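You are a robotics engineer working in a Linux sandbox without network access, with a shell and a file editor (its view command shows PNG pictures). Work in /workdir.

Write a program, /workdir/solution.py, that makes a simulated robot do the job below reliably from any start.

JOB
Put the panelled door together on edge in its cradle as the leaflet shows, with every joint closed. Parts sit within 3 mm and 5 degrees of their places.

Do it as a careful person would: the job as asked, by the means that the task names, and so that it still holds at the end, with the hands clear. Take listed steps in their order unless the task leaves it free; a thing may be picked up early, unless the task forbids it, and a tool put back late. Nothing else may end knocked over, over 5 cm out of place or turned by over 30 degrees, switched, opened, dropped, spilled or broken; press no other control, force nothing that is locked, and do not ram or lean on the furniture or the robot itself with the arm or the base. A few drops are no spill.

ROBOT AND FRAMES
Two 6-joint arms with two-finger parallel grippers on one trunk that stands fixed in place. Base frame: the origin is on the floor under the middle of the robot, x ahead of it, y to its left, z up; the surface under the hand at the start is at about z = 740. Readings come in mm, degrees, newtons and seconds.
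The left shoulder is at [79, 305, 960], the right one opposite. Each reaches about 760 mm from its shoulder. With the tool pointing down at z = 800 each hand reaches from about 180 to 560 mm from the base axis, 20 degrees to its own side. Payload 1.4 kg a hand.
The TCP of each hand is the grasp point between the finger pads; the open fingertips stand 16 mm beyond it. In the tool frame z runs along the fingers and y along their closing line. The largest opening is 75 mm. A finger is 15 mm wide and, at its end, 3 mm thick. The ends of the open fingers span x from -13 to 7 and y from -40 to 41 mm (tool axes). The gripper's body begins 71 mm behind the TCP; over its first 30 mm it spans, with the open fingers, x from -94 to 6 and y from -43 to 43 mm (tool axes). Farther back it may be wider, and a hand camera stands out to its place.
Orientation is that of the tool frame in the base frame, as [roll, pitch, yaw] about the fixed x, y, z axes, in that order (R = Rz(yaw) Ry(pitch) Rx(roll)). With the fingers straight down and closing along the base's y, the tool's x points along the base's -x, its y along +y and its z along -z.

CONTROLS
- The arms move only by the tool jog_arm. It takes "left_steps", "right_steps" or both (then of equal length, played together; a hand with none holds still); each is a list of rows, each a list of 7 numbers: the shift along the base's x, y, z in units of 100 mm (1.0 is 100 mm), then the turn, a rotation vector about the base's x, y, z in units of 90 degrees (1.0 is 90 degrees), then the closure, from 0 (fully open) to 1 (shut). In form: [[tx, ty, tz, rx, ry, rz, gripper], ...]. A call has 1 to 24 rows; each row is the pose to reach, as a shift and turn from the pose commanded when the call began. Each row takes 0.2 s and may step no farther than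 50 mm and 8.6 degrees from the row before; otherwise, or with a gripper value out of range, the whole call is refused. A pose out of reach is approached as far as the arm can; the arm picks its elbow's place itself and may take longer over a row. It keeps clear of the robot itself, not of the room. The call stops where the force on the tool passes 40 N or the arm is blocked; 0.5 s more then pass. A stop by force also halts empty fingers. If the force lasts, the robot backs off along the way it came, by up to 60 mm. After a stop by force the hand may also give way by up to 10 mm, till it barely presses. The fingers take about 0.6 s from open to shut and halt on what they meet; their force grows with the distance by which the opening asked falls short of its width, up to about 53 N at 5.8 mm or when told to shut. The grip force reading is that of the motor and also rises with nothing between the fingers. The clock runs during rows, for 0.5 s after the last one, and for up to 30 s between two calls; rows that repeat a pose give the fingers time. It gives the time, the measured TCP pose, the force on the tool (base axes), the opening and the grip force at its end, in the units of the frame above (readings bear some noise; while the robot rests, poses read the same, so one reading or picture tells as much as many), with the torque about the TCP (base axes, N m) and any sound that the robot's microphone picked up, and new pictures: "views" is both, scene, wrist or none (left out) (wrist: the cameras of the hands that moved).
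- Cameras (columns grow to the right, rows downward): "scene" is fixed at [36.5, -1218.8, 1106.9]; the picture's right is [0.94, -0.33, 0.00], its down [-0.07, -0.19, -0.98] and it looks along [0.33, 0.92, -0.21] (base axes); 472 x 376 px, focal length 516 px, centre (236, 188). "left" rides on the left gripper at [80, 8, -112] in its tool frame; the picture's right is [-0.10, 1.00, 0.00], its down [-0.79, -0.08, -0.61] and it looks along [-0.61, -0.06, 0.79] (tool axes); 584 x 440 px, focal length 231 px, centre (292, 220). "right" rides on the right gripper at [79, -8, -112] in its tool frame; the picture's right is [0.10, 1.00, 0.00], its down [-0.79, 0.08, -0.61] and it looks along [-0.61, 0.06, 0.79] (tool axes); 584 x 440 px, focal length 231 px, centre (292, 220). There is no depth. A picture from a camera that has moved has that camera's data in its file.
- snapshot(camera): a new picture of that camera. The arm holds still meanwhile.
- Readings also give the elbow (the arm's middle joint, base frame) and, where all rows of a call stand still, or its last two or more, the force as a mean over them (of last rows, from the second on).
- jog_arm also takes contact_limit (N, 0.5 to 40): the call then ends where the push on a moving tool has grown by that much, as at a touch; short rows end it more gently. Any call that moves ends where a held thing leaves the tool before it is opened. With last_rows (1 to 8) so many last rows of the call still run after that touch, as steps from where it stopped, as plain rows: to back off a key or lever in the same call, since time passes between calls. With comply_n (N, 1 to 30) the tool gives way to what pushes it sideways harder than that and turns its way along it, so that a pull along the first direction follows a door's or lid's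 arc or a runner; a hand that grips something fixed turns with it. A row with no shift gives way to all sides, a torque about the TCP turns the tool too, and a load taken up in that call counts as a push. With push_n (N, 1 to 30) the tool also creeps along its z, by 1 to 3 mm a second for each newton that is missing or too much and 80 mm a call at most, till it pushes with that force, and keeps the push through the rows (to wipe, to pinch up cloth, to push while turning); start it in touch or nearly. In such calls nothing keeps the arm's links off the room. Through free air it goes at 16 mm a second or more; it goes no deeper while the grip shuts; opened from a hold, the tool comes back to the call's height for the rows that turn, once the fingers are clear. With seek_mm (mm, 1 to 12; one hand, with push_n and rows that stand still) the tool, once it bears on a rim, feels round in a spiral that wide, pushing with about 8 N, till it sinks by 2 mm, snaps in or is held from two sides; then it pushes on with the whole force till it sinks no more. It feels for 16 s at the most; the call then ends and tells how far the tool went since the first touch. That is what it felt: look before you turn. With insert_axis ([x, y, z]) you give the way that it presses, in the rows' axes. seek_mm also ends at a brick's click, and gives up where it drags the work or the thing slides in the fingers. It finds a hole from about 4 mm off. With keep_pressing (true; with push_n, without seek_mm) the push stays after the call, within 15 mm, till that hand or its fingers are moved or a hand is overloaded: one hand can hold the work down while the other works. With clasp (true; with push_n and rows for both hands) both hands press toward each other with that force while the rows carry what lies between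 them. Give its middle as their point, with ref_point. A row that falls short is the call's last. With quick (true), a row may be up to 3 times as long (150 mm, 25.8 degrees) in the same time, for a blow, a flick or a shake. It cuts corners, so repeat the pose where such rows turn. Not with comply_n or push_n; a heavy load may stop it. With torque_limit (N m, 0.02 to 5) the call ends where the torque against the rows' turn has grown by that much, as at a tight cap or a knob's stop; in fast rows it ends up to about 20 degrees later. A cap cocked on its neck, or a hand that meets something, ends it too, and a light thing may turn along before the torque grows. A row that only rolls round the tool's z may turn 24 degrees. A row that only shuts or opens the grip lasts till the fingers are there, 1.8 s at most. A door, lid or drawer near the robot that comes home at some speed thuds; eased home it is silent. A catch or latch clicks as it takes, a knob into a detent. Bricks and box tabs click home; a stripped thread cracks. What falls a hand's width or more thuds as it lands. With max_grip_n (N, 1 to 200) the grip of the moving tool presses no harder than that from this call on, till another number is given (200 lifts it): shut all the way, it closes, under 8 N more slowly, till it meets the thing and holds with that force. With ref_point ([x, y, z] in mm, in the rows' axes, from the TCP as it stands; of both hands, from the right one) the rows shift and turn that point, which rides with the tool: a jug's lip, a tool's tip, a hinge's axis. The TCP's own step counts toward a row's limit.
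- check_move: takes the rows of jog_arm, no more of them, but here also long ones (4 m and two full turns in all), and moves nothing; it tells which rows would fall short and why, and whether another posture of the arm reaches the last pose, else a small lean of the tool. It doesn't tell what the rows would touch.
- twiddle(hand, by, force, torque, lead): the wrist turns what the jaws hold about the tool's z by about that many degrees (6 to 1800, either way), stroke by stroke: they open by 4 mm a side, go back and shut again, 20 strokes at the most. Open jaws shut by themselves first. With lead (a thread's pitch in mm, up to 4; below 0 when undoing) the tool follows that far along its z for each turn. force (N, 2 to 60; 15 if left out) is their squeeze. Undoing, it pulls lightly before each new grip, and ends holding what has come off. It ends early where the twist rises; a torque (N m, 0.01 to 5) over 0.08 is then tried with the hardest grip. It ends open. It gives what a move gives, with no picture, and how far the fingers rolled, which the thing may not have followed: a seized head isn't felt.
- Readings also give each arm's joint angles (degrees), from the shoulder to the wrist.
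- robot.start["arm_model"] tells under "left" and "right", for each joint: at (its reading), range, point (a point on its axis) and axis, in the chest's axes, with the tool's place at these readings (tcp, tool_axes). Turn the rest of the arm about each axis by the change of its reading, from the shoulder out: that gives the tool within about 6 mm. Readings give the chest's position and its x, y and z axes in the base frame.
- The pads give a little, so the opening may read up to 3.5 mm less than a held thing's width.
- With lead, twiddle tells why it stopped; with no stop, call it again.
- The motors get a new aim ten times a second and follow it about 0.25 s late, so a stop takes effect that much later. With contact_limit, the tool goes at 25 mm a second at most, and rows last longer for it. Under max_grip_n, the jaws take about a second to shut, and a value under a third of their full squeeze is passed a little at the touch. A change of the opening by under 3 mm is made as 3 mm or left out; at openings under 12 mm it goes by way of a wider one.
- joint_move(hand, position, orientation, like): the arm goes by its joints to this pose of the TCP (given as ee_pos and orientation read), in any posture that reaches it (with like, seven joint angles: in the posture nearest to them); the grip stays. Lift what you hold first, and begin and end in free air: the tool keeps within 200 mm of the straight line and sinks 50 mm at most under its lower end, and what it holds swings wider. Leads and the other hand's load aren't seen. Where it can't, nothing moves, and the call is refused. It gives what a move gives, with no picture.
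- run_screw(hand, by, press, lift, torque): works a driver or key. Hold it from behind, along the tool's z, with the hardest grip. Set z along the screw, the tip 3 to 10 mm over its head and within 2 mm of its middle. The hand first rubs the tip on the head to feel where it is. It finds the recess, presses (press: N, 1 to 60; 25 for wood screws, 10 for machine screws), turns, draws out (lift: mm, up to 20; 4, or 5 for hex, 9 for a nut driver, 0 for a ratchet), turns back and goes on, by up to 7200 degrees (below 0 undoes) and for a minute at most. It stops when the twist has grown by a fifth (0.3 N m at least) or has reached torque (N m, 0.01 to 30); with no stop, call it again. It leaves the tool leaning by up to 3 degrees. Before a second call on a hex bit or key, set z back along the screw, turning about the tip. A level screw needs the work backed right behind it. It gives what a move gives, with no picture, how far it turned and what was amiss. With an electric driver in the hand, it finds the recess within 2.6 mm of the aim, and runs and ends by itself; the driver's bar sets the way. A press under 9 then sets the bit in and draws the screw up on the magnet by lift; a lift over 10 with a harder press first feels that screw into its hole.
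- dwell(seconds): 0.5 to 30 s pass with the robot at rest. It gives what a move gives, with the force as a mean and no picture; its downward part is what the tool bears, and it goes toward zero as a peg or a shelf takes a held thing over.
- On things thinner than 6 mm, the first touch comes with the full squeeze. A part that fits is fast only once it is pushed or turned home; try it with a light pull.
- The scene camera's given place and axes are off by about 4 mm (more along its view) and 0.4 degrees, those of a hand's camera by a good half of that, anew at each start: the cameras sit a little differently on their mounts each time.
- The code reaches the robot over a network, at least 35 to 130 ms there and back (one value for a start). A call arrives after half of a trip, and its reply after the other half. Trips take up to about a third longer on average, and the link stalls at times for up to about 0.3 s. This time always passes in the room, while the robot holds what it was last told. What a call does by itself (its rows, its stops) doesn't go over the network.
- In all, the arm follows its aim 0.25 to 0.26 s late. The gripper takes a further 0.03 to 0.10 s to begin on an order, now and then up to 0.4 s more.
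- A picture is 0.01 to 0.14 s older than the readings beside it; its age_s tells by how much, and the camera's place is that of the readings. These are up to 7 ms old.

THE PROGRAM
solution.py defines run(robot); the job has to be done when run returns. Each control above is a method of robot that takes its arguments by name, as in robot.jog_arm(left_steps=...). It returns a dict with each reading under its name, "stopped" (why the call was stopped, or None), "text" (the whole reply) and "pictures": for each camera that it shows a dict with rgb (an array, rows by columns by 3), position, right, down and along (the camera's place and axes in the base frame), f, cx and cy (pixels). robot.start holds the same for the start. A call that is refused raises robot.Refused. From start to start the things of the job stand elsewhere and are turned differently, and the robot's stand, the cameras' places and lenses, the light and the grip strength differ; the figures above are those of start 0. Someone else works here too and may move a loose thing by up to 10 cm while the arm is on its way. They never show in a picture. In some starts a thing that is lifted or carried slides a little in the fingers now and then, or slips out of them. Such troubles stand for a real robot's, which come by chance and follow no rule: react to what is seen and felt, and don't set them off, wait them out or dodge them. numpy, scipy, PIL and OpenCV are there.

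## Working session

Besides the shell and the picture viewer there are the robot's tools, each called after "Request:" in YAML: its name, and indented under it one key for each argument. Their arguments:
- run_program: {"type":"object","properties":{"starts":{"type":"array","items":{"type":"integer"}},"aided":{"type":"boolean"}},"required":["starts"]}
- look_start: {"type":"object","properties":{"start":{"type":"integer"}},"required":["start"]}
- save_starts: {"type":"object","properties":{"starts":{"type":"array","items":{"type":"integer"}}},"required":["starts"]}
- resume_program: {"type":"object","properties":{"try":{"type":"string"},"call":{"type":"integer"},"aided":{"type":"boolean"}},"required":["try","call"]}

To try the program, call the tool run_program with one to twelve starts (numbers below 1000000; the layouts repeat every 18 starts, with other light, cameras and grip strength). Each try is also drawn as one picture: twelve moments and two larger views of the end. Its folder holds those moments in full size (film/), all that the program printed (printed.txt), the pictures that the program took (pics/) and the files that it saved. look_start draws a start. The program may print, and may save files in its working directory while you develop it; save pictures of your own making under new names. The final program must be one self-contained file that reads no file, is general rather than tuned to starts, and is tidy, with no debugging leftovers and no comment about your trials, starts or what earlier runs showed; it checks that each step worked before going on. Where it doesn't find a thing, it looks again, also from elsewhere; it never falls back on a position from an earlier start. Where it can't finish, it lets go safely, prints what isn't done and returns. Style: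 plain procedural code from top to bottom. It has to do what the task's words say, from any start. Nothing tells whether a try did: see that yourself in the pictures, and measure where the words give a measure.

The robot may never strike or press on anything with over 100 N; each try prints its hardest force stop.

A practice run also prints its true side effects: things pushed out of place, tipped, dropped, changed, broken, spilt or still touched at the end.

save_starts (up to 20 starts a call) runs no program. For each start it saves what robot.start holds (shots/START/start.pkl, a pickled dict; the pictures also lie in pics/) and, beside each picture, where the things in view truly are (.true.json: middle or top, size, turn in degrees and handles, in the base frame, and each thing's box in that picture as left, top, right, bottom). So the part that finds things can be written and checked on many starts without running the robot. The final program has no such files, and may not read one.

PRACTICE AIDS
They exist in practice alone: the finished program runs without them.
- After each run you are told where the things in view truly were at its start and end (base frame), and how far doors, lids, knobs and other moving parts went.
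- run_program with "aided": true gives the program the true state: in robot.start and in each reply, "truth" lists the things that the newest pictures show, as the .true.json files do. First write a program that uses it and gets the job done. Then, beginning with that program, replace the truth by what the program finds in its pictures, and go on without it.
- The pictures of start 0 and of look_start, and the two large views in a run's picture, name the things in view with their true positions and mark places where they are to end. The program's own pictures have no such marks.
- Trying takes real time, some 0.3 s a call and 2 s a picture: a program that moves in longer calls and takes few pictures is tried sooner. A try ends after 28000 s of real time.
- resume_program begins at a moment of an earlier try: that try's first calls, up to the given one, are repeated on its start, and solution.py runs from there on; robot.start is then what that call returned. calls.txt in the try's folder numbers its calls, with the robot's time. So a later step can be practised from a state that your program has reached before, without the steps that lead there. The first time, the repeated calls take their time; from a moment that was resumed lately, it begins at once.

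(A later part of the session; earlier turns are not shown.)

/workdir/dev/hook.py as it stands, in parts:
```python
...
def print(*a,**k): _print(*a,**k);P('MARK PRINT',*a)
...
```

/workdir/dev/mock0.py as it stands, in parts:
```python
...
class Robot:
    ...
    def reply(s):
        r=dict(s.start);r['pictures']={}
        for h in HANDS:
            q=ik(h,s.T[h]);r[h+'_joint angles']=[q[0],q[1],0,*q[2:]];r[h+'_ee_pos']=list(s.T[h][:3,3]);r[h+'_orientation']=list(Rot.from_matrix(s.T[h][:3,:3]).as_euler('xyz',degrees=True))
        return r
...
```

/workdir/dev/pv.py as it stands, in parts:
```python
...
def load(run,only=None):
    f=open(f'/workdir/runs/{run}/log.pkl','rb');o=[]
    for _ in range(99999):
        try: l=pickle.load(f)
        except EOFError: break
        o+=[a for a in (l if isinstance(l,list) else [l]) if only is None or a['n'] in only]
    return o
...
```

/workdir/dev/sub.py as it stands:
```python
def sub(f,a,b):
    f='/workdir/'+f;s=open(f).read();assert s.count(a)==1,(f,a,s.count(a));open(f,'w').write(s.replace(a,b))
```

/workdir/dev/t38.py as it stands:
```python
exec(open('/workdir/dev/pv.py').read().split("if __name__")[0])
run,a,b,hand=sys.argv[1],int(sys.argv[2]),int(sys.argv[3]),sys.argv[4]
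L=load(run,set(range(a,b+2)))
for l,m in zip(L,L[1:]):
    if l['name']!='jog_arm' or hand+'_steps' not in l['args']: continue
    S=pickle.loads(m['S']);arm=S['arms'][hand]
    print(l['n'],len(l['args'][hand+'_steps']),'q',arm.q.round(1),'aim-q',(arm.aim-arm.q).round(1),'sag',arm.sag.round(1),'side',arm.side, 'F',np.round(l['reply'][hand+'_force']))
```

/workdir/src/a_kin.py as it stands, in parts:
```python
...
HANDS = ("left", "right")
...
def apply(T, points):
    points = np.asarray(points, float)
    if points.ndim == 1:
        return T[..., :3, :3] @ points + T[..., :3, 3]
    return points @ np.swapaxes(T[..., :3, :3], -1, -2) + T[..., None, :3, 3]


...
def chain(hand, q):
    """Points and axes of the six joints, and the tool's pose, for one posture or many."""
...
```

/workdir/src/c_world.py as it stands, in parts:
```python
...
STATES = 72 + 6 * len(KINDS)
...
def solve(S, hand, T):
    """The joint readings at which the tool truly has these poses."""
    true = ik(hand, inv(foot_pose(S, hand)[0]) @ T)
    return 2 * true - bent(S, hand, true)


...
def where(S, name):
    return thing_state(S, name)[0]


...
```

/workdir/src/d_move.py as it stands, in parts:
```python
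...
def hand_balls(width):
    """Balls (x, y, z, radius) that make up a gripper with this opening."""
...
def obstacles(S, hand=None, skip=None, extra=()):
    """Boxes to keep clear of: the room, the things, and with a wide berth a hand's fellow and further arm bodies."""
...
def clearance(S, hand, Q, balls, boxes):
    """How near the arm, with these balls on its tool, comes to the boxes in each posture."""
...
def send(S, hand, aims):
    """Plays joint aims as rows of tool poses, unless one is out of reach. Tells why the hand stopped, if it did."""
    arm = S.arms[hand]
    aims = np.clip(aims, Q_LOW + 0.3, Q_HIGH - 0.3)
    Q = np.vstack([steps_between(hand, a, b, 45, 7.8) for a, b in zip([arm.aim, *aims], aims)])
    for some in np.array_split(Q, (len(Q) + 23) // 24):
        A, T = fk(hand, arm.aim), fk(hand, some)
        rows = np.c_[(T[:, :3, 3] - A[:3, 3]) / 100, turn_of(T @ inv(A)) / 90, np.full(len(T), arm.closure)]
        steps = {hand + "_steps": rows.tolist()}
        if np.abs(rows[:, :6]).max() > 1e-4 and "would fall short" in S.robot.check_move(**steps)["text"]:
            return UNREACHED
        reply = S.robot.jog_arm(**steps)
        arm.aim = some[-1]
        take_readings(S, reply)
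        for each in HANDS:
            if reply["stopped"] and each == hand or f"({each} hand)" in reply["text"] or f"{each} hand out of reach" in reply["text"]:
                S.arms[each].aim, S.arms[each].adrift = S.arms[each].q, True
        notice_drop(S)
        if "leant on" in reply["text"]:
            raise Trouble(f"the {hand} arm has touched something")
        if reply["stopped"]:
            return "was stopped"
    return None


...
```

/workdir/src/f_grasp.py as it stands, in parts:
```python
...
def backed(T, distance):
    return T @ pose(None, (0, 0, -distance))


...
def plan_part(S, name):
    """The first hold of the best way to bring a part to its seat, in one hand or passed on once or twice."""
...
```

Request:
run_program:
  starts: [38,40,41,42,43,62,45,46,47,67,55,52]

```text
start 38: the program ran to its end; ended at 783 s after 647 calls; force stops 0; side effects: none; picture: runs/032_start38/film.png
truly, at the start (base frame, mm): ash stile middle [341.0, 245.0, 758.0], turned -127.0 degrees; ash stile middle [406.0, 425.0, 758.0], turned 3.0 degrees; ash rail middle [366.0, -121.0, 750.0], turned -99.0 degrees; ash rail middle [354.0, -349.0, 750.0], turned -91.0 degrees; ash muntin middle [393.0, -265.0, 750.0], turned -85.0 degrees; walnut panel middle [539.0, -269.0, 823.0], turned -107.0 degrees; walnut panel middle [589.0, -284.0, 823.0], turned -107.0 degrees; panel holder middle [564.0, -277.0, 752.0], turned -107.0 degrees; leaflet middle [751.0, 50.0, 873.0], turned -75.0 degrees
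truly, at the end (base frame, mm): ash stile middle [470.0, 70.0, 770.0], turned 90.0 degrees; ash stile middle [470.0, 69.0, 944.0], turned -90.0 degrees; ash rail middle [470.0, 192.0, 857.0], turned -90.0 degrees; ash rail middle [470.0, -53.0, 857.0], turned 90.0 degrees; ash muntin middle [470.0, 70.0, 857.0], turned 90.0 degrees; walnut panel middle [470.0, 129.0, 856.0], turned -90.0 degrees; walnut panel middle [470.0, 8.0, 856.0], turned -90.0 degrees; model drawer middle [326.0, 695.0, 760.0], turned -87.0 degrees; model drawer middle [439.0, 695.0, 760.0], turned -90.0 degrees; striped model door middle [331.0, 825.0, 793.0], turned -90.0 degrees; striped model door middle [369.0, 825.0, 793.0], turned -90.0 degrees; narrow model backboard middle [411.0, 825.0, 793.0], turned -90.0 degrees
The door is together.

start 40: the program ran to its end; ended at 556 s after 461 calls; force stops 0; side effects: none; picture: runs/032_start40/film.png
truly, at the start (base frame, mm): ash stile middle [388.0, 395.0, 758.0], turned -7.0 degrees; ash stile middle [391.0, 483.0, 758.0], turned 8.0 degrees; ash rail middle [302.0, -63.0, 750.0], turned -94.0 degrees; ash rail middle [348.0, -222.0, 750.0], turned -75.0 degrees; ash muntin middle [360.0, -124.0, 750.0], turned -93.0 degrees; walnut panel middle [516.0, -107.0, 823.0], turned -118.0 degrees; walnut panel middle [561.0, -132.0, 823.0], turned -118.0 degrees; leaflet middle [682.0, 313.0, 873.0], turned -99.0 degrees
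truly, at the end (base frame, mm): ash stile middle [420.0, 170.0, 770.0], turned -90.0 degrees; ash stile middle [391.0, 483.0, 758.0], turned 8.0 degrees; ash rail middle [420.0, 48.0, 857.0], turned 89.0 degrees; ash rail middle [420.0, 293.0, 857.0], turned -90.0 degrees; ash muntin middle [360.0, -124.0, 750.0], turned -93.0 degrees; walnut panel middle [516.0, -107.0, 823.0], turned -118.0 degrees; walnut panel middle [561.0, -132.0, 823.0], turned -118.0 degrees; model drawer middle [389.0, 795.0, 760.0], turned -90.0 degrees
Trying again: the left hand can't reach there.
Trying again: the left hand can't reach there.
Trying again: the left hand can't reach there.
Trying again: the left hand can't reach there.
Trying again: the left hand can't reach there.
Trying again: the left hand can't reach there.
Trying again: the left hand can't reach there.
Trying again: the left hand can't reach there.
Not in place: muntin, first panel, second panel, top stile.

start 41: the program ran to its end; ended at 835 s after 690 calls; force stops 0; side effects: none; picture: runs/032_start41/film.png
truly, at the start (base frame, mm): ash stile middle [615.0, 158.0, 758.0], turned 104.0 degrees; ash stile middle [523.0, 384.0, 758.0], turned -5.0 degrees; ash rail middle [355.0, -48.0, 750.0], turned -85.0 degrees; ash rail middle [494.0, -253.0, 750.0], turned -69.0 degrees; ash muntin middle [384.0, -168.0, 750.0], turned -90.0 degrees; walnut panel middle [556.0, -97.0, 823.0], turned -98.0 degrees; walnut panel middle [607.0, -104.0, 823.0], turned -98.0 degrees; panel holder middle [581.0, -101.0, 752.0], turned -98.0 degrees
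truly, at the end (base frame, mm): ash stile middle [470.0, 170.0, 770.0], turned 90.0 degrees; ash stile middle [470.0, 170.0, 944.0], turned -90.0 degrees; ash rail middle [470.0, 48.0, 857.0], turned 90.0 degrees; ash rail middle [470.0, 292.0, 857.0], turned -90.0 degrees; ash muntin middle [470.0, 170.0, 857.0], turned -90.0 degrees; walnut panel middle [470.0, 230.0, 856.0], turned -90.0 degrees; walnut panel middle [470.0, 110.0, 856.0], turned -90.0 degrees
The door is together.

start 42: the program ran to its end; ended at 787 s after 772 calls; force stops 0; side effects: none; picture: runs/032_start42/film.png
truly, at the start (base frame, mm): ash stile middle [596.0, 226.0, 758.0], turned 116.0 degrees; ash stile middle [488.0, 479.0, 758.0], turned -11.0 degrees; ash rail middle [337.0, -86.0, 750.0], turned -96.0 degrees; ash rail middle [415.0, -301.0, 750.0], turned -62.0 degrees; ash muntin middle [402.0, -163.0, 750.0], turned -101.0 degrees; walnut panel middle [558.0, -101.0, 823.0], turned -94.0 degrees; walnut panel middle [610.0, -105.0, 823.0], turned -94.0 degrees; panel holder middle [584.0, -103.0, 752.0], turned -94.0 degrees; model drawer middle [326.0, 745.0, 760.0], turned -87.0 degrees; model drawer middle [439.0, 745.0, 760.0], turned -90.0 degrees
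truly, at the end (base frame, mm): ash stile middle [596.0, 226.0, 758.0], turned 116.0 degrees; ash stile middle [488.0, 479.0, 758.0], turned -11.0 degrees; ash rail middle [337.0, -86.0, 750.0], turned -96.0 degrees; ash rail middle [415.0, -301.0, 750.0], turned -62.0 degrees; ash muntin middle [402.0, -163.0, 750.0], turned -101.0 degrees; walnut panel middle [558.0, -101.0, 823.0], turned -94.0 degrees; walnut panel middle [610.0, -105.0, 823.0], turned -94.0 degrees; model drawer middle [326.0, 745.0, 760.0], turned -87.0 degrees; model drawer middle [439.0, 745.0, 760.0], turned -90.0 degrees
Trying again: I can't find the bottom stile.
Trying again: I can't find the bottom stile.
Trying again: I can't find the bottom stile.
Trying again: I can't find the bottom stile.
Trying again: I can't find the bottom stile.
Trying again: I can't find the bottom stile.
Trying again: I can't find the bottom stile.
Trying again: I can't find the bottom stile.
Not in place: bottom stile, first rail, second rail, muntin, first panel, second panel, top stile.

start 43: the program ran to its end; ended at 1056 s after 840 calls; force stops 0; side effects: none; picture: runs/032_start43/film.png
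truly, at the start (base frame, mm): ash stile middle [457.0, 434.0, 758.0], turned -175.0 degrees; ash stile middle [495.0, 536.0, 758.0], turned -12.0 degrees; ash rail middle [455.0, -59.0, 750.0], turned -75.0 degrees; ash rail middle [485.0, -271.0, 750.0], turned -117.0 degrees; ash muntin middle [440.0, -170.0, 750.0], turned -87.0 degrees; walnut panel middle [614.0, -130.0, 823.0], turned -63.0 degrees; walnut panel middle [661.0, -107.0, 823.0], turned -63.0 degrees
truly, at the end (base frame, mm): ash stile middle [520.0, 170.0, 770.0], turned 90.0 degrees; ash stile middle [520.0, 170.0, 944.0], turned -90.0 degrees; ash rail middle [520.0, 292.0, 857.0], turned -90.0 degrees; ash rail middle [520.0, 48.0, 857.0], turned 90.0 degrees; ash muntin middle [520.0, 170.0, 857.0], turned -90.0 degrees; walnut panel middle [520.0, 231.0, 856.0], turned -90.0 degrees; walnut panel middle [520.0, 110.0, 856.0], turned -90.0 degrees
Trying again: something is in the way of the left hand.
The door is together.

start 62: the program ran to its end; ended at 1390 s after 1289 calls; force stops 1, the hardest at 40 N; side effects: none; picture: runs/032_start62/film.png
truly, at the start (base frame, mm): ash stile middle [388.0, 136.0, 758.0], turned 104.0 degrees; ash stile middle [541.0, 555.0, 758.0], turned 0.0 degrees; ash rail middle [503.0, -47.0, 750.0], turned -94.0 degrees; ash rail middle [437.0, -208.0, 750.0], turned -78.0 degrees; ash muntin middle [405.0, -114.0, 750.0], turned -93.0 degrees; walnut panel middle [593.0, -165.0, 823.0], turned -116.0 degrees; walnut panel middle [640.0, -187.0, 823.0], turned -116.0 degrees; panel holder middle [616.0, -176.0, 752.0], turned -116.0 degrees
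truly, at the end (base frame, mm): ash stile middle [520.0, 170.0, 770.0], turned 90.0 degrees; ash stile middle [541.0, 555.0, 758.0], turned 0.0 degrees; ash rail middle [489.0, -64.0, 750.0], turned -99.0 degrees; ash muntin middle [520.0, 293.0, 857.0], turned -90.0 degrees; walnut panel middle [593.0, -165.0, 823.0], turned -116.0 degrees; walnut panel middle [640.0, -187.0, 823.0], turned -116.0 degrees; model drawer middle [376.0, 795.0, 760.0], turned -87.0 degrees
Trying again: I can't get hold of the muntin.
Trying again: I can't get hold of the muntin.
Trying again: something is in the way of the right hand.
Trying again: I can't get hold of the muntin.
Trying again: I can't get hold of the muntin.
Trying again: I can't get hold of the muntin.
Trying again: I can't get hold of the muntin.
Trying again: the right hand was stopped.
Not in place: muntin, first panel, second panel, top stile.

start 45: the program ran to its end; ended at 887 s after 707 calls; force stops 0; side effects: none; picture: runs/032_start45/film.png
truly, at the start (base frame, mm): ash stile middle [432.0, 204.0, 758.0], turned 169.0 degrees; ash stile middle [373.0, 329.0, 758.0], turned -7.0 degrees; ash rail middle [327.0, -223.0, 750.0], turned -105.0 degrees; ash rail middle [317.0, -402.0, 750.0], turned -98.0 degrees; ash muntin middle [349.0, -307.0, 750.0], turned -89.0 degrees; walnut panel middle [513.0, -285.0, 823.0], turned -94.0 degrees; walnut panel middle [565.0, -288.0, 823.0], turned -94.0 degrees; panel holder middle [539.0, -287.0, 752.0], turned -94.0 degrees
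truly, at the end (base frame, mm): ash stile middle [420.0, -30.0, 770.0], turned 90.0 degrees; ash stile middle [420.0, -30.0, 944.0], turned -90.0 degrees; ash rail middle [420.0, 92.0, 857.0], turned -90.0 degrees; ash rail middle [420.0, -152.0, 857.0], turned 90.0 degrees; ash muntin middle [420.0, -30.0, 857.0], turned 90.0 degrees; walnut panel middle [420.0, 31.0, 856.0], turned -90.0 degrees; walnut panel middle [420.0, -90.0, 856.0], turned -90.0 degrees; panel holder middle [538.0, -286.0, 752.0], turned -94.0 degrees
Trying again: the first rail has slipped out of the right hand.
Trying again: the top stile has slipped out of the left hand.
The door is together.

start 46: the program ran to its end; ended at 719 s after 613 calls; force stops 0; side effects: none; picture: runs/032_start46/film.png
truly, at the start (base frame, mm): ash stile middle [332.0, 76.0, 758.0], turned 92.0 degrees; ash stile middle [415.0, 348.0, 758.0], turned 9.0 degrees; ash rail middle [426.0, -193.0, 750.0], turned -125.0 degrees; ash rail middle [444.0, -406.0, 750.0], turned -74.0 degrees; ash muntin middle [365.0, -300.0, 750.0], turned -88.0 degrees; walnut panel middle [560.0, -247.0, 823.0], turned -84.0 degrees; walnut panel middle [611.0, -241.0, 823.0], turned -84.0 degrees; panel holder middle [585.0, -244.0, 752.0], turned -84.0 degrees
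truly, at the end (base frame, mm): ash stile middle [470.0, 20.0, 770.0], turned 90.0 degrees; ash stile middle [415.0, 348.0, 758.0], turned 9.0 degrees; ash rail middle [470.0, 142.0, 857.0], turned -90.0 degrees; ash rail middle [470.0, -102.0, 857.0], turned 90.0 degrees; ash muntin middle [470.0, 20.0, 857.0], turned -90.0 degrees; walnut panel middle [557.0, -247.0, 823.0], turned -84.0 degrees; walnut panel middle [611.0, -241.0, 823.0], turned -84.0 degrees; model drawer middle [326.0, 645.0, 760.0], turned -87.0 degrees; model drawer middle [439.0, 645.0, 760.0], turned -90.0 degrees; striped model door middle [331.0, 775.0, 793.0], turned -90.0 degrees; striped model door middle [369.0, 775.0, 793.0], turned -90.0 degrees; narrow model backboard middle [411.0, 775.0, 793.0], turned -90.0 degrees; narrow model backboard middle [449.0, 775.0, 793.0], turned -90.0 degrees; model drawer middle [552.0, 645.0, 760.0], turned -93.0 degrees; back holder middle [430.0, 775.0, 753.0], turned -90.0 degrees; wide model backboard middle [487.0, 775.0, 793.0], turned -90.0 degrees
Trying again: something is in the way of the left hand.
Trying again: something is in the way of the left hand.
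Trying again: something is in the way of the left hand.
Trying again: something is in the way of the left hand.
Trying again: something is in the way of the left hand.
Trying again: something is in the way of the left hand.
Trying again: something is in the way of the left hand.
Trying again: something is in the way of the left hand.
Not in place: first panel, second panel, top stile.

start 47: the program ran to its end; ended at 1464 s after 1143 calls; force stops 0; side effects: door panel b on the floor; picture: runs/032_start47/film.png
truly, at the start (base frame, mm): ash stile middle [391.0, 85.0, 758.0], turned -122.0 degrees; ash stile middle [497.0, 291.0, 758.0], turned -6.0 degrees; ash rail middle [404.0, -217.0, 750.0], turned -122.0 degrees; ash rail middle [473.0, -474.0, 750.0], turned -83.0 degrees; ash muntin middle [436.0, -362.0, 750.0], turned -72.0 degrees; walnut panel middle [606.0, -362.0, 823.0], turned -84.0 degrees; walnut panel middle [658.0, -357.0, 823.0], turned -84.0 degrees; model drawer middle [376.0, 595.0, 760.0], turned -87.0 degrees; panel holder middle [632.0, -360.0, 752.0], turned -84.0 degrees; model drawer middle [489.0, 595.0, 760.0], turned -90.0 degrees; striped model door middle [381.0, 725.0, 793.0], turned -90.0 degrees; striped model door middle [419.0, 725.0, 793.0], turned -90.0 degrees; narrow model backboard middle [461.0, 725.0, 793.0], turned -90.0 degrees; model drawer middle [602.0, 595.0, 760.0], turned -93.0 degrees; narrow model backboard middle [499.0, 725.0, 793.0], turned -90.0 degrees
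truly, at the end (base frame, mm): ash stile middle [520.0, -30.0, 770.0], turned -90.0 degrees; ash stile middle [497.0, 291.0, 758.0], turned -6.0 degrees; ash rail middle [520.0, 93.0, 857.0], turned -90.0 degrees; ash rail middle [520.0, -152.0, 857.0], turned 90.0 degrees; ash muntin middle [520.0, -29.0, 857.0], turned -90.0 degrees; walnut panel middle [520.0, 32.0, 856.0], turned 90.0 degrees; model drawer middle [376.0, 595.0, 760.0], turned -87.0 degrees; striped model door middle [381.0, 725.0, 793.0], turned -90.0 degrees; striped model door middle [419.0, 725.0, 793.0], turned -90.0 degrees; model drawer middle [489.0, 595.0, 760.0], turned -90.0 degrees; narrow model backboard middle [461.0, 725.0, 793.0], turned -90.0 degrees; narrow model backboard middle [499.0, 725.0, 793.0], turned -90.0 degrees; back holder middle [480.0, 725.0, 753.0], turned -90.0 degrees; wide model backboard middle [537.0, 725.0, 793.0], turned -90.0 degrees
Trying again: I can't make out the second rail.
Trying again: there is no free way for the left hand.
Trying again: the right hand can't reach there.
Trying again: the right hand can't reach there.
Trying again: the second panel doesn't go in.
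Trying again: the right hand can't reach there.
Trying again: the second panel has slipped out of the right hand.
Trying again: I can't find the second panel.
Not in place: second panel, top stile.

start 67: the program ran to its end; ended at 1314 s after 1137 calls; force stops 0; side effects: none; picture: runs/032_start67/film.png
truly, at the start (base frame, mm): ash stile middle [306.0, 219.0, 758.0], turned -165.0 degrees; ash stile middle [354.0, 339.0, 758.0], turned -3.0 degrees; ash rail middle [267.0, -245.0, 750.0], turned -100.0 degrees; ash rail middle [258.0, -443.0, 750.0], turned -78.0 degrees; ash muntin middle [274.0, -330.0, 750.0], turned -90.0 degrees; walnut panel middle [425.0, -318.0, 823.0], turned -76.0 degrees; walnut panel middle [476.0, -305.0, 823.0], turned -76.0 degrees; panel holder middle [450.0, -311.0, 752.0], turned -76.0 degrees; leaflet middle [667.0, 31.0, 873.0], turned -94.0 degrees
truly, at the end (base frame, mm): ash stile middle [370.0, -30.0, 770.0], turned 90.0 degrees; ash stile middle [370.0, -30.0, 944.0], turned -90.0 degrees; ash rail middle [370.0, 92.0, 857.0], turned -90.0 degrees; ash rail middle [370.0, -152.0, 857.0], turned 90.0 degrees; ash muntin middle [370.0, -30.0, 857.0], turned 90.0 degrees; walnut panel middle [370.0, 31.0, 856.0], turned -90.0 degrees; walnut panel middle [370.0, -91.0, 856.0], turned 90.0 degrees; panel holder middle [450.0, -311.0, 752.0], turned -77.0 degrees
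Trying again: the first rail doesn't go in.
Trying again: the right hand can't reach there.
Trying again: the first panel doesn't go in.
Trying again: the first panel doesn't go in.
The door is together.

start 55: the program ran to its end; ended at 736 s after 589 calls; force stops 0; side effects: none; picture: runs/032_start55/film.png
truly, at the start (base frame, mm): ash stile middle [258.0, 57.0, 758.0], turned -84.0 degrees; ash stile middle [418.0, 417.0, 758.0], turned 17.0 degrees; ash rail middle [294.0, -136.0, 750.0], turned -90.0 degrees; ash rail middle [334.0, -365.0, 750.0], turned -79.0 degrees; ash muntin middle [263.0, -231.0, 750.0], turned -115.0 degrees; walnut panel middle [447.0, -241.0, 823.0], turned -67.0 degrees; walnut panel middle [495.0, -221.0, 823.0], turned -67.0 degrees; panel holder middle [471.0, -231.0, 752.0], turned -67.0 degrees; leaflet middle [600.0, 85.0, 873.0], turned -86.0 degrees
truly, at the end (base frame, mm): ash stile middle [370.0, 70.0, 770.0], turned -90.0 degrees; ash stile middle [370.0, 70.0, 944.0], turned -90.0 degrees; ash rail middle [370.0, 192.0, 857.0], turned -90.0 degrees; ash rail middle [370.0, -52.0, 857.0], turned 90.0 degrees; ash muntin middle [370.0, 70.0, 857.0], turned -90.0 degrees; walnut panel middle [370.0, 131.0, 856.0], turned 90.0 degrees; walnut panel middle [370.0, 10.0, 856.0], turned 90.0 degrees; panel holder middle [471.0, -231.0, 752.0], turned -67.0 degrees
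The door is together.

start 52: the program ran to its end; ended at 726 s after 571 calls; force stops 0; side effects: none; picture: runs/032_start52/film.png
truly, at the start (base frame, mm): ash stile middle [307.0, 256.0, 758.0], turned 89.0 degrees; ash stile middle [433.0, 462.0, 758.0], turned -10.0 degrees; ash rail middle [341.0, -91.0, 750.0], turned -114.0 degrees; ash rail middle [433.0, -283.0, 750.0], turned -91.0 degrees; ash muntin middle [283.0, -220.0, 750.0], turned -88.0 degrees; walnut panel middle [530.0, -148.0, 823.0], turned -74.0 degrees; walnut panel middle [580.0, -133.0, 823.0], turned -74.0 degrees; panel holder middle [555.0, -141.0, 752.0], turned -74.0 degrees
truly, at the end (base frame, mm): ash stile middle [420.0, 120.0, 770.0], turned -90.0 degrees; ash stile middle [420.0, 121.0, 944.0], turned 90.0 degrees; ash rail middle [420.0, 243.0, 857.0], turned -90.0 degrees; ash rail middle [420.0, -1.0, 857.0], turned 90.0 degrees; ash muntin middle [420.0, 121.0, 857.0], turned -90.0 degrees; walnut panel middle [420.0, 181.0, 856.0], turned -90.0 degrees; walnut panel middle [420.0, 62.0, 856.0], turned -90.0 degrees; model drawer middle [276.0, 745.0, 760.0], turned -87.0 degrees; model drawer middle [389.0, 745.0, 760.0], turned -90.0 degrees
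The door is together.
```

```bash
cd /workdir
for s in 40 46; do echo == $s; grep -E 'MARK|plan|STOP|TRACE|CHECK' runs/032_start$s/out.txt | cut -c1-230 | sed -n '11,24p'; done
```

```text
== 40
[131] MARK fetched second rail t=242.9 cpu=14 real=148 checks=80
[148] MARK handed t=280.1 cpu=15 real=172 checks=91
[175] MARK checked 3 0.6/0.6 t=322.1 cpu=17 real=205 checks=104
[178] plan muntin l c5.1 p0,53 dir1/65 h0
[181] CHECK left hand would fall short: row 13, 14, 15, 16 (row 13: the arm would meet the robot's body; short by 13.0 mm and 2.0 degrees; no clear posture reache
[181] MARK PRINT Trying again: the left hand can't reach there.
[181] TRACE move:761 < move:1916 < travel:780 < reach_for:1375 < close_on:1392 < fetch:1489 < run:1825
[191] plan muntin l c5.1 p0,53 dir1/65 h0
[194] CHECK left hand would fall short: row 13, 14, 15, 16 (row 13: the arm would meet the robot's body; short by 13.0 mm and 2.0 degrees; no clear posture reache
[194] MARK PRINT Trying again: the left hand can't reach there.
[194] TRACE move:761 < move:1916 < travel:780 < reach_for:1375 < close_on:1392 < fetch:1489 < run:1825
[204] plan muntin l c5.1 p0,53 dir1/65 h0
[207] CHECK left hand would fall short: row 13, 14, 15, 16 (row 13: the arm would meet the robot's body; short by 14.0 mm and 3.0 degrees; no clear posture reache
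[207] MARK PRINT Trying again: the left hand can't reach there.
== 46
[153] MARK handed t=285.0 cpu=15 real=177 checks=91
[181] MARK checked 3 0.1/0.1 t=331.0 cpu=18 real=210 checks=105
[185] plan muntin r c0.4 p0,-17 dir3/75 h0
[194] MARK fetched muntin t=358.2 cpu=19 real=221 checks=113
[207] STOPPED stopped in row 15 (right hand): the arm was blocked; the commanded pose is now the measured one
[215] MARK checked 4 -0.1/-0.1 t=397.8 cpu=23 real=256 checks=124
[219] plan first panel l c5.8 p30,66 dir-87/75 h12
[228] MARK PRINT Trying again: something is in the way of the left hand.
[228] TRACE settle:810 < reach_for:1385 < close_on:1392 < fetch:1489 < run:1825
[238] plan first panel l c6.2 p40,66 dir-87/75 h24
[247] MARK PRINT Trying again: something is in the way of the left hand.
[247] TRACE settle:810 < reach_for:1385 < close_on:1392 < fetch:1489 < run:1825
[257] plan first panel l c5.8 p30,66 dir-87/75 h12
[266] MARK PRINT Trying again: something is in the way of the left hand.
```

```bash
cd /workdir && grep -h CHECK runs/032_*/out.txt | sed -E 's/^\[[0-9]+\] //; s/row [0-9, ]+ \(row [0-9]+: //' | cut -c1-150 | sed -E 's/short by.*degrees//' | sort | uniq -c; cat > dev/t41.py <<'E'
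exec(open('/workdir/dev/pv.py').read().split("if __name__")[0])
def st(run,n):
    l=load(run,{n})[0];S=SimpleNamespace(**pickle.loads(l.get('after') or l['S']))
    if not hasattr(S,'P'): S.P=np.zeros((STATES,STATES))
    return S
if __name__=='__main__':
  S=st(sys.argv[1],int(sys.argv[2]));n=sys.argv[3];p=plan_part(S,n);h=p.hand
  for d in (45,22,0):
    T=backed(where(S,n)@p.grasp,d);q=solve(S,h,T);pts,ax,_=chain(h,q)
    print(h,q.round(0),'tcp',T[:3,3].round(),'z',T[:3,2].round(2),'x',T[:3,0].round(2),'cam',apply(T,(88,0,-123)).round(),'pts',pts[2:5].round().tolist(),clearance(S,h,q,hand_balls(50),obstacles(S,h)))
E
python3 dev/t41.py 032_start40 178 muntin; python3 dev/t41.py 032_start46 219 'first panel';  python3 dev/t38.py 032_start46 219 228 left
```

```text
      2 CHECK left hand would fall short: the arm would meet the robot's body; ; another posture of the arm reache
      1 CHECK left hand would fall short: the arm would meet the robot's body; ; another posture of the arm reaches
      8 CHECK left hand would fall short: the arm would meet the robot's body; ; no clear posture reache
left [  75.   45.   91.   34.  114. -109.] tcp [ 289. -114.  803.] z [ 0.42 -0.01 -0.91] x [ 0.91 -0.03  0.42] cam [ 317. -116.  952.] pts [[112.0, 101.0, 1148.0], [166.0, -107.0, 1015.0], [169.0, -121.0, 943.0]] [9.78]
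left [  74.   48.   90.   30.  114. -110.] tcp [ 299. -115.  782.] z [ 0.42 -0.01 -0.91] x [ 0.91 -0.03  0.42] cam [ 326. -116.  931.] pts [[118.0, 92.0, 1137.0], [175.0, -108.0, 994.0], [178.0, -122.0, 922.0]] [9.85]
left [  73.   51.   90.   27.  113. -112.] tcp [ 308. -115.  762.] z [ 0.42 -0.01 -0.91] x [ 0.91 -0.03  0.42] cam [ 336. -116.  911.] pts [[125.0, 85.0, 1126.0], [183.0, -108.0, 974.0], [188.0, -122.0, 902.0]] [2.58]
left [ 36.  62.  57. -12.  46. -15.] tcp [ 561. -152.  901.] z [ 0.15 -0.95 -0.26] x [-0.04  0.26 -0.97] cam [538. -12. 848.] pts [[265.0, 152.0, 1084.0], [462.0, 9.0, 1017.0], [519.0, -33.0, 995.0]] [13.54]
left [ 38.  67.  48.  -9.  47. -14.] tcp [ 565. -174.  895.] z [ 0.15 -0.95 -0.26] x [-0.04  0.26 -0.97] cam [542. -34. 842.] pts [[269.0, 139.0, 1061.0], [465.0, -11.0, 1011.0], [521.0, -55.0, 990.0]] [14.21]
left [ 39.  74.  35.  -3.  49. -13.] tcp [ 568. -195.  889.] z [ 0.15 -0.95 -0.26] x [-0.04  0.26 -0.97] cam [545. -55. 836.] pts [[273.0, 127.0, 1031.0], [468.0, -31.0, 1005.0], [523.0, -76.0, 984.0]] [8.5]
220 3 q [-45.2  -7.2 100.7  68.7  93.3   0.5] aim-q [ 0.3 -0.6  1.  -0.  -0.2  0.3] sag [ 0.2  0.4 -0.  -0.5 -0.6  0.5] side [ 1.  1. -1. -1. -1. -1.] F [2. 1. 1.]
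221 19 q [ 0.6 29.7 78.5 23.5 67.4 -7.2] aim-q [ 0.   3.  -3.3 -1.3 -2.  -0.8] sag [ 0.2  0.4 -0.  -0.5 -0.6  0.5] side [ 1.  1. -1. -1. -1. -1.] F [-9.  0. -2.]
222 18 q [ 36.6  58.9  62.  -13.8  46.4 -14.3] aim-q [-0.2  4.4 -5.9  0.6 -1.9 -0.3] sag [-0.2  1.3 -0.9  0.4 -1.   0.4] side [ 1.  1. -1. -1. -1. -1.] F [-9.  6.  1.]
224 6 q [ 37.2  65.4  51.7 -10.1  47.  -13.9] aim-q [ 0.1  5.  -7.2  3.7 -0.7  0.7] sag [-0.1  2.2 -1.8  1.3 -1.1  0.3] side [ 1.  1. -1.  1. -1.  1.] F [-10.   8.   0.]
225 4 q [ 37.3  66.9  50.2  -9.1  46.9 -13.7] aim-q [ 0.2  4.5 -6.9  3.6 -1.6  0.5] sag [-0.1  2.5 -2.5  2.2 -1.1  0.2] side [ 1.  1. -1.  1. -1. -1.] F [-10.   7.   0.]
226 5 q [ 37.4  66.9  50.1  -8.5  46.9 -13.8] aim-q [ 0.1  4.6 -7.3  3.9 -1.8 -0.5] sag [-0.1  2.5 -2.5  2.5 -1.1  0.1] side [ 1.  1. -1.  1. -1. -1.] F [-9.  6.  0.]
227 5 q [ 37.5  66.9  50.1  -8.5  47.  -13.8] aim-q [-0.   4.6 -7.4  4.1 -1.9 -0.7] sag [-0.1  2.5 -2.5  2.5 -1.2  0. ] side [-1.  1. -1.  1. -1. -1.] F [-8.  6. -0.]
228 5 q [ 37.4  66.9  49.9  -8.1  47.  -14.1] aim-q [-0.3  4.6 -7.1  3.7 -1.9 -0.5] sag [-0.1  2.5 -2.5  2.5 -1.2  0. ] side [-1.  1. -1.  1. -1. -1.] F [-8.  6.  1.]
```

```bash
cd /workdir && python3 dev/t38.py 032_start46 150 220 left | cut -c1-150 | tail -12;  python3 dev/t38.py 031_start39 180 260 right | cut -c1-150 | tail -8; python3 dev/t38.py 032_start46 196 216 right | cut -c1-150; grep -c STOPPED runs/032*/out.txt
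```

```text
172 6 q [ 56.5  43.3  77.7  16.3 134.2  41.6] aim-q [ 0.1  0.8  2.5  0.  -1.9 -0.2] sag [-0.1  0.3 -0.6 -0.2  0.2  0.1] side [ 1. -1.  1. -1.  1. -1.]
173 15 q [ 56.7  43.1  79.   15.1 134.1  41.7] aim-q [-0.   3.9  3.2  6.1 -5.9  0.7] sag [-0.1  0.3 -0.6 -0.2  0.2  0.1] side [-1. -1. -1.  1. -1. -1.
174 4 q [ 56.4  42.7  78.8  15.3 134.4  41.3] aim-q [-0.1  0.5 -0.9  2.1 -2.2 -0.3] sag [-0.1  0.3 -0.6 -0.2  0.2  0.1] side [-1. -1. -1.  1. -1. -1.]
177 2 q [ 56.5  42.8  78.6  15.5 134.6  41.4] aim-q [-0.1  0.2 -0.5 -0.3 -0.1 -0. ] sag [-0.1  0.3 -0.6 -0.2  0.2  0.1] side [-1. -1. -1.  1. -1. -1.]
178 3 q [ 56.5  42.8  78.5  15.6 134.6  41.5] aim-q [-0.1  0.2 -0.4 -0.3 -0.1 -0. ] sag [-0.1  0.3 -0.6 -0.2  0.2  0.1] side [ 1. -1.  1.  1.  1.  1.]
179 5 q [ 58.7  40.3  80.   18.3 135.6  43.8] aim-q [ 0.3 -1.9  1.1  1.4  1.2  0.9] sag [-0.1  0.3 -0.6 -0.2  0.2  0.1] side [-1.  1. -1.  1. -1. -1.]
180 14 q [ 41.3  31.   75.6  49.1 119.5  16. ] aim-q [-0.2  1.3 -1.1  0.6 -0.8 -0.7] sag [ 0.   0.3 -0.2 -0.3  0.   0. ] side [-1.  1. -1.  1. -1. -1.
182 14 q [ -0.3  12.2  86.3  58.6 108.5   8.8] aim-q [-0.5 -1.3  0.8  0.9 -1.2 -1. ] sag [ 0.   0.3 -0.2 -0.3  0.   0. ] side [-1. -1.  1.  1. -1. -1.
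183 14 q [-43.7  -7.1 101.1  67.4  92.3   1.9] aim-q [-0.7 -0.7  0.7  0.9 -0.7 -0.9] sag [-0.2  0.3 -0.3 -0.2  0.1 -0.1] side [-1. -1.  1.  1. -1. -1.
198 19 q [-0.  43.  86.3 29.4 53.1 12.7] aim-q [ 0.   1.4 -1.3 -1.  -1.   0.7] sag [-0.3  0.4 -0.3 -0.  -0.1 -0.1] side [ 1.  1. -1. -1. -1.  1.] F [-
216 19 q [-45.1  -7.3 100.6  68.4  93.2   0.5] aim-q [ 0.3 -0.5  1.1  0.2 -0.1  0.2] sag [ 0.2  0.4 -0.  -0.5 -0.6  0.5] side [-1. -1.  1.  1.  1. -1.
220 3 q [-45.2  -7.2 100.7  68.7  93.3   0.5] aim-q [ 0.3 -0.6  1.  -0.  -0.2  0.3] sag [ 0.2  0.4 -0.  -0.5 -0.6  0.5] side [ 1.  1. -1. -1. -1. -1.]
249 15 q [ 48.   38.  129.4 -60.8 137.1  12.1] aim-q [ 0.2  3.8  0.9  4.5 -0.1 -2.4] sag [-0.   1.  -1.1 -1.2 -0.2 -1. ] side [ 1.  1.  1. -1.  1. -1.
252 6 q [ 48.2  39.7 129.  -62.4 137.7  11.9] aim-q [ 0.3  4.2 -1.   1.3  0.1 -1.8] sag [-0.   1.  -1.1 -1.2 -0.2 -1. ] side [ 1.  1. -1. -1.  1. -1.]
253 15 q [ 48.6  40.4 128.5 -62.4 138.6  11.5] aim-q [-0.2  5.9  0.9  9.5 -2.4 -1.1] sag [-0.   1.  -1.1 -1.2 -0.2 -1. ] side [-1. -1.  1. -1. -1. -1.
254 5 q [ 48.2  40.1 128.7 -63.  138.4  11.6] aim-q [-0.2  0.7  0.1  0.4 -1.5 -1.5] sag [-0.   1.  -1.1 -1.2 -0.2 -1. ] side [-1. -1.  1. -1. -1. -1.]
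257 2 q [ 48.4  40.  128.7 -62.8 138.6  11.8] aim-q [-0.1  1.  -1.  -1.4 -0.3 -1.3] sag [-0.   1.  -1.1 -1.2 -0.2 -1. ] side [-1. -1.  1. -1. -1. -1.]
258 3 q [ 48.3  40.  128.6 -62.8 138.6  11.9] aim-q [-0.1  1.  -0.9 -1.5 -0.4 -1.3] sag [-0.   1.  -1.1 -1.2 -0.2 -1. ] side [ 1. -1.  1. -1.  1.  1.]
259 5 q [ 51.7  35.9 133.7 -62.6 141.6  13.7] aim-q [ 0.2  0.5 -0.6 -2.6  0.9 -1. ] sag [-0.   1.  -1.1 -1.2 -0.2 -1. ] side [-1. -1. -1.  1. -1.  1.]
260 13 q [ 51.4  15.6 104.5  32.6 128.2  47.6] aim-q [-0.2 -0.3 -0.8 -1.  -0.3 -0.8] sag [-0.   1.1 -0.3 -1.7  0.3 -1.2] side [-1. -1. -1.  1. -1.  1.
196 18 q [ 49.2  36.  112.7 -30.2 136.5  18.4] aim-q [ 0.1  0.4  1.  -1.5  0.8 -0.6] sag [-0.2 -0.5 -0.  -0.4 -0.1  0.1] side [ 1.  1.  1. -1.  1. -1.
200 15 q [ 50.1  41.5 115.2 -43.3 138.4  15.8] aim-q [-0.2  1.3  0.2 -1.  -0.4 -0.4] sag [-0.2 -0.5 -0.  -0.4 -0.1  0.1] side [-1.  1.  1. -1. -1. -1.
203 15 q [ 49.9  42.6 114.4 -41.3 137.3  15.8] aim-q [-0.1  2.   1.2  6.2  0.5 -1.2] sag [-0.2 -0.5 -0.  -0.4 -0.1  0.1] side [-1.  1. -1.  1.  1. -1.
206 6 q [ 50.2  44.  114.8 -44.2 138.3  16. ] aim-q [ 0.   2.2  1.4  2.6  0.3 -1.2] sag [-0.2 -0.5 -0.  -0.4 -0.1  0.1] side [ 1.  1.  1. -1.  1. -1.]
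207 15 q [ 50.3  44.3 115.  -45.2 138.6  15.9] aim-q [0. 0. 0. 0. 0. 0.] sag [-0.2 -0.5 -0.  -0.4 -0.1  0.1] side [ 1. -1. -1.  1.  1. -1.] F [0. 1. 0
208 3 q [ 50.3  44.2 114.9 -45.1 138.5  15.5] aim-q [ 0.1 -0.6 -0.3  2.6  0.6 -0.2] sag [-0.2 -0.5 -0.  -0.4 -0.1  0.1] side [ 1. -1. -1.  1.  1. -1.]
211 2 q [ 50.2  44.1 115.  -45.1 138.3  15.3] aim-q [ 0.  -0.6  0.1 -0.3  0.2  0.3] sag [-0.2 -0.5 -0.  -0.4 -0.1  0.1] side [ 1. -1. -1.  1.  1. -1.]
212 3 q [ 50.2  44.1 115.  -45.1 138.3  15.2] aim-q [-0.  -0.6  0.1 -0.3  0.2  0.4] sag [-0.2 -0.5 -0.  -0.4 -0.1  0.1] side [ 1. -1.  1. -1.  1.  1.]
213 5 q [ 53.   40.6 120.2 -45.6 140.9  15.8] aim-q [ 0.3 -1.4  0.4 -0.5  1.   1.7] sag [-0.2 -0.5 -0.  -0.4 -0.1  0.1] side [-1. -1. -1.  1. -1.  1.]
214 11 q [ 47.4  12.8 108.3  19.6 112.2  25.2] aim-q [-0.5 -0.3 -1.7  1.3 -0.5  1.6] sag [-0.2  0.2 -0.5  0.2  0.2  0.6] side [-1. -1. -1.  1. -1.  1.
runs/032_start38/out.txt:1
runs/032_start40/out.txt:0
runs/032_start41/out.txt:0
runs/032_start42/out.txt:0
runs/032_start43/out.txt:0
runs/032_start45/out.txt:2
runs/032_start46/out.txt:1
runs/032_start47/out.txt:1
runs/032_start52/out.txt:0
runs/032_start55/out.txt:0
runs/032_start62/out.txt:1
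runs/032_start67/out.txt:0
```

```bash
cd /workdir && python3 - <<'E'
exec(open('dev/sub.py').read())
sub('src/d_move.py','''        for each in HANDS:
            if reply["stopped"] and each == hand or f"({each} hand)" in reply["text"] or f"{each} hand out of reach" in reply["text"]:
                S.arms[each].aim, S.arms[each].adrift = S.arms[each].q, True
''','''        for each in S.arms.values() if reply["stopped"] else [arm] * ("out of reach" in reply["text"]):
            each.aim, each.adrift = each.q, True
''')
E
grep look runs/032_start42/out.txt | head -18 | cut -c1-150; cat dev/t25.py
```

```text
[4] look left  
[6] look left cradle:224/0.61 topile:104/0.90 
[8] look left cradle:236/0.50 topile:56/0.75 firail:81/0.49 
[10] look left cradle:102/0.78 topile:119/0.88 LOST second rail,first rail
[13] look right cradle:92/0.76 secail:75/0.55 
[15] look right cradle:144/0.79 firail:48/0.40 secail:90/0.54 holder:42/0.88 firnel:35/0.45 secnel:8/0.62 LOST muntin
[17] look right cradle:219/0.75 topile:57/0.69 firail:55/0.34 secail:37/0.45 holder:51/0.85 firnel:30/0.73 secnel:45/0.74 
[19] look right cradle:120/0.72 topile:81/0.79 firail:13/0.41 secail:53/0.50 holder:38/0.86 firnel:18/0.83 secnel:20/0.93 
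[22] look left cradle:147/0.59 topile:65/0.64 firail:58/0.40 
[24] look left cradle:130/0.42 topile:91/0.88 firail:60/0.46 
[26] look left cradle:86/0.57 topile:64/0.90 firail:80/0.47 holder:66/0.51 firnel:78/0.41 secnel:60/0.26 
[28] look left cradle:192/0.62 topile:91/0.82 firail:40/0.43 secail:112/0.47 holder:46/0.51 muntin:28/0.29 LOST first panel,second panel
[31] look right secail:42/0.84 holder:36/0.80 firnel:8/0.19 secnel:16/0.66 muntin:49/0.57 
[33] look right secail:30/0.52 holder:63/0.87 firnel:48/0.39 secnel:59/0.48 muntin:47/0.32 
[35] look right cradle:34/0.91 holder:73/0.76 firnel:44/0.72 secnel:57/0.68 
[37] look right cradle:201/0.75 firail:57/0.40 secail:69/0.34 holder:35/0.72 firnel:9/0.71 secnel:22/0.79 muntin:96/0.37 
[40] look left cradle:123/0.76 topile:64/0.80 firail:21/0.60 holder:41/0.59 firnel:52/0.48 secnel:43/0.42 LOST second rail
[42] look left cradle:197/0.63 topile:100/0.89 firail:48/0.34 holder:39/0.50 firnel:46/0.39 secnel:35/0.29 LOST muntin
# replay looks of a run with the present code : t25.py RUN calls
exec(open('/workdir/dev/pv.py').read().split("if __name__")[0])
L={l['n']:l for l in load(sys.argv[1])};ims=[]
for k in sys.argv[2].split(','):
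    l=L[int(k)];S=SimpleNamespace(**pickle.loads(l['S']))
    S.robot=SimpleNamespace(snapshot=lambda camera:l['reply'])
    b={n:where(S,n) for n in S.things};t=time.time();v=look(S,l['args']['camera'])
    print(k,f'{time.time()-t:.2f}',{n:(a,round(q,2)) for n,(a,q) in v['seen'].items()},v['lost'])
    for n in b:
        d=inv(b[n])@where(S,n)
        if np.abs(d[:3,3]).max()>2: print('   ',n,d[:3,3],turn_of(d))
    ims.append(overlay(S,v,s=1))
sheet(ims,3,'/workdir/dev/s.png')
```

```bash
cd /workdir && ls && wc -l src/*.py && ls runs | tail -15
```

```text
__pycache__
dev
old
pics
runs
shots
solution.py
src
start0
  153 src/a_kin.py
  185 src/b_see.py
  221 src/c_world.py
  256 src/d_move.py
  351 src/e_find.py
  199 src/f_grasp.py
  476 src/g_work.py
 1841 total
031_start44
031_start49
031_start50
032_start38
032_start40
032_start41
032_start42
032_start43
032_start45
032_start46
032_start47
032_start52
032_start55
032_start62
032_start67
```

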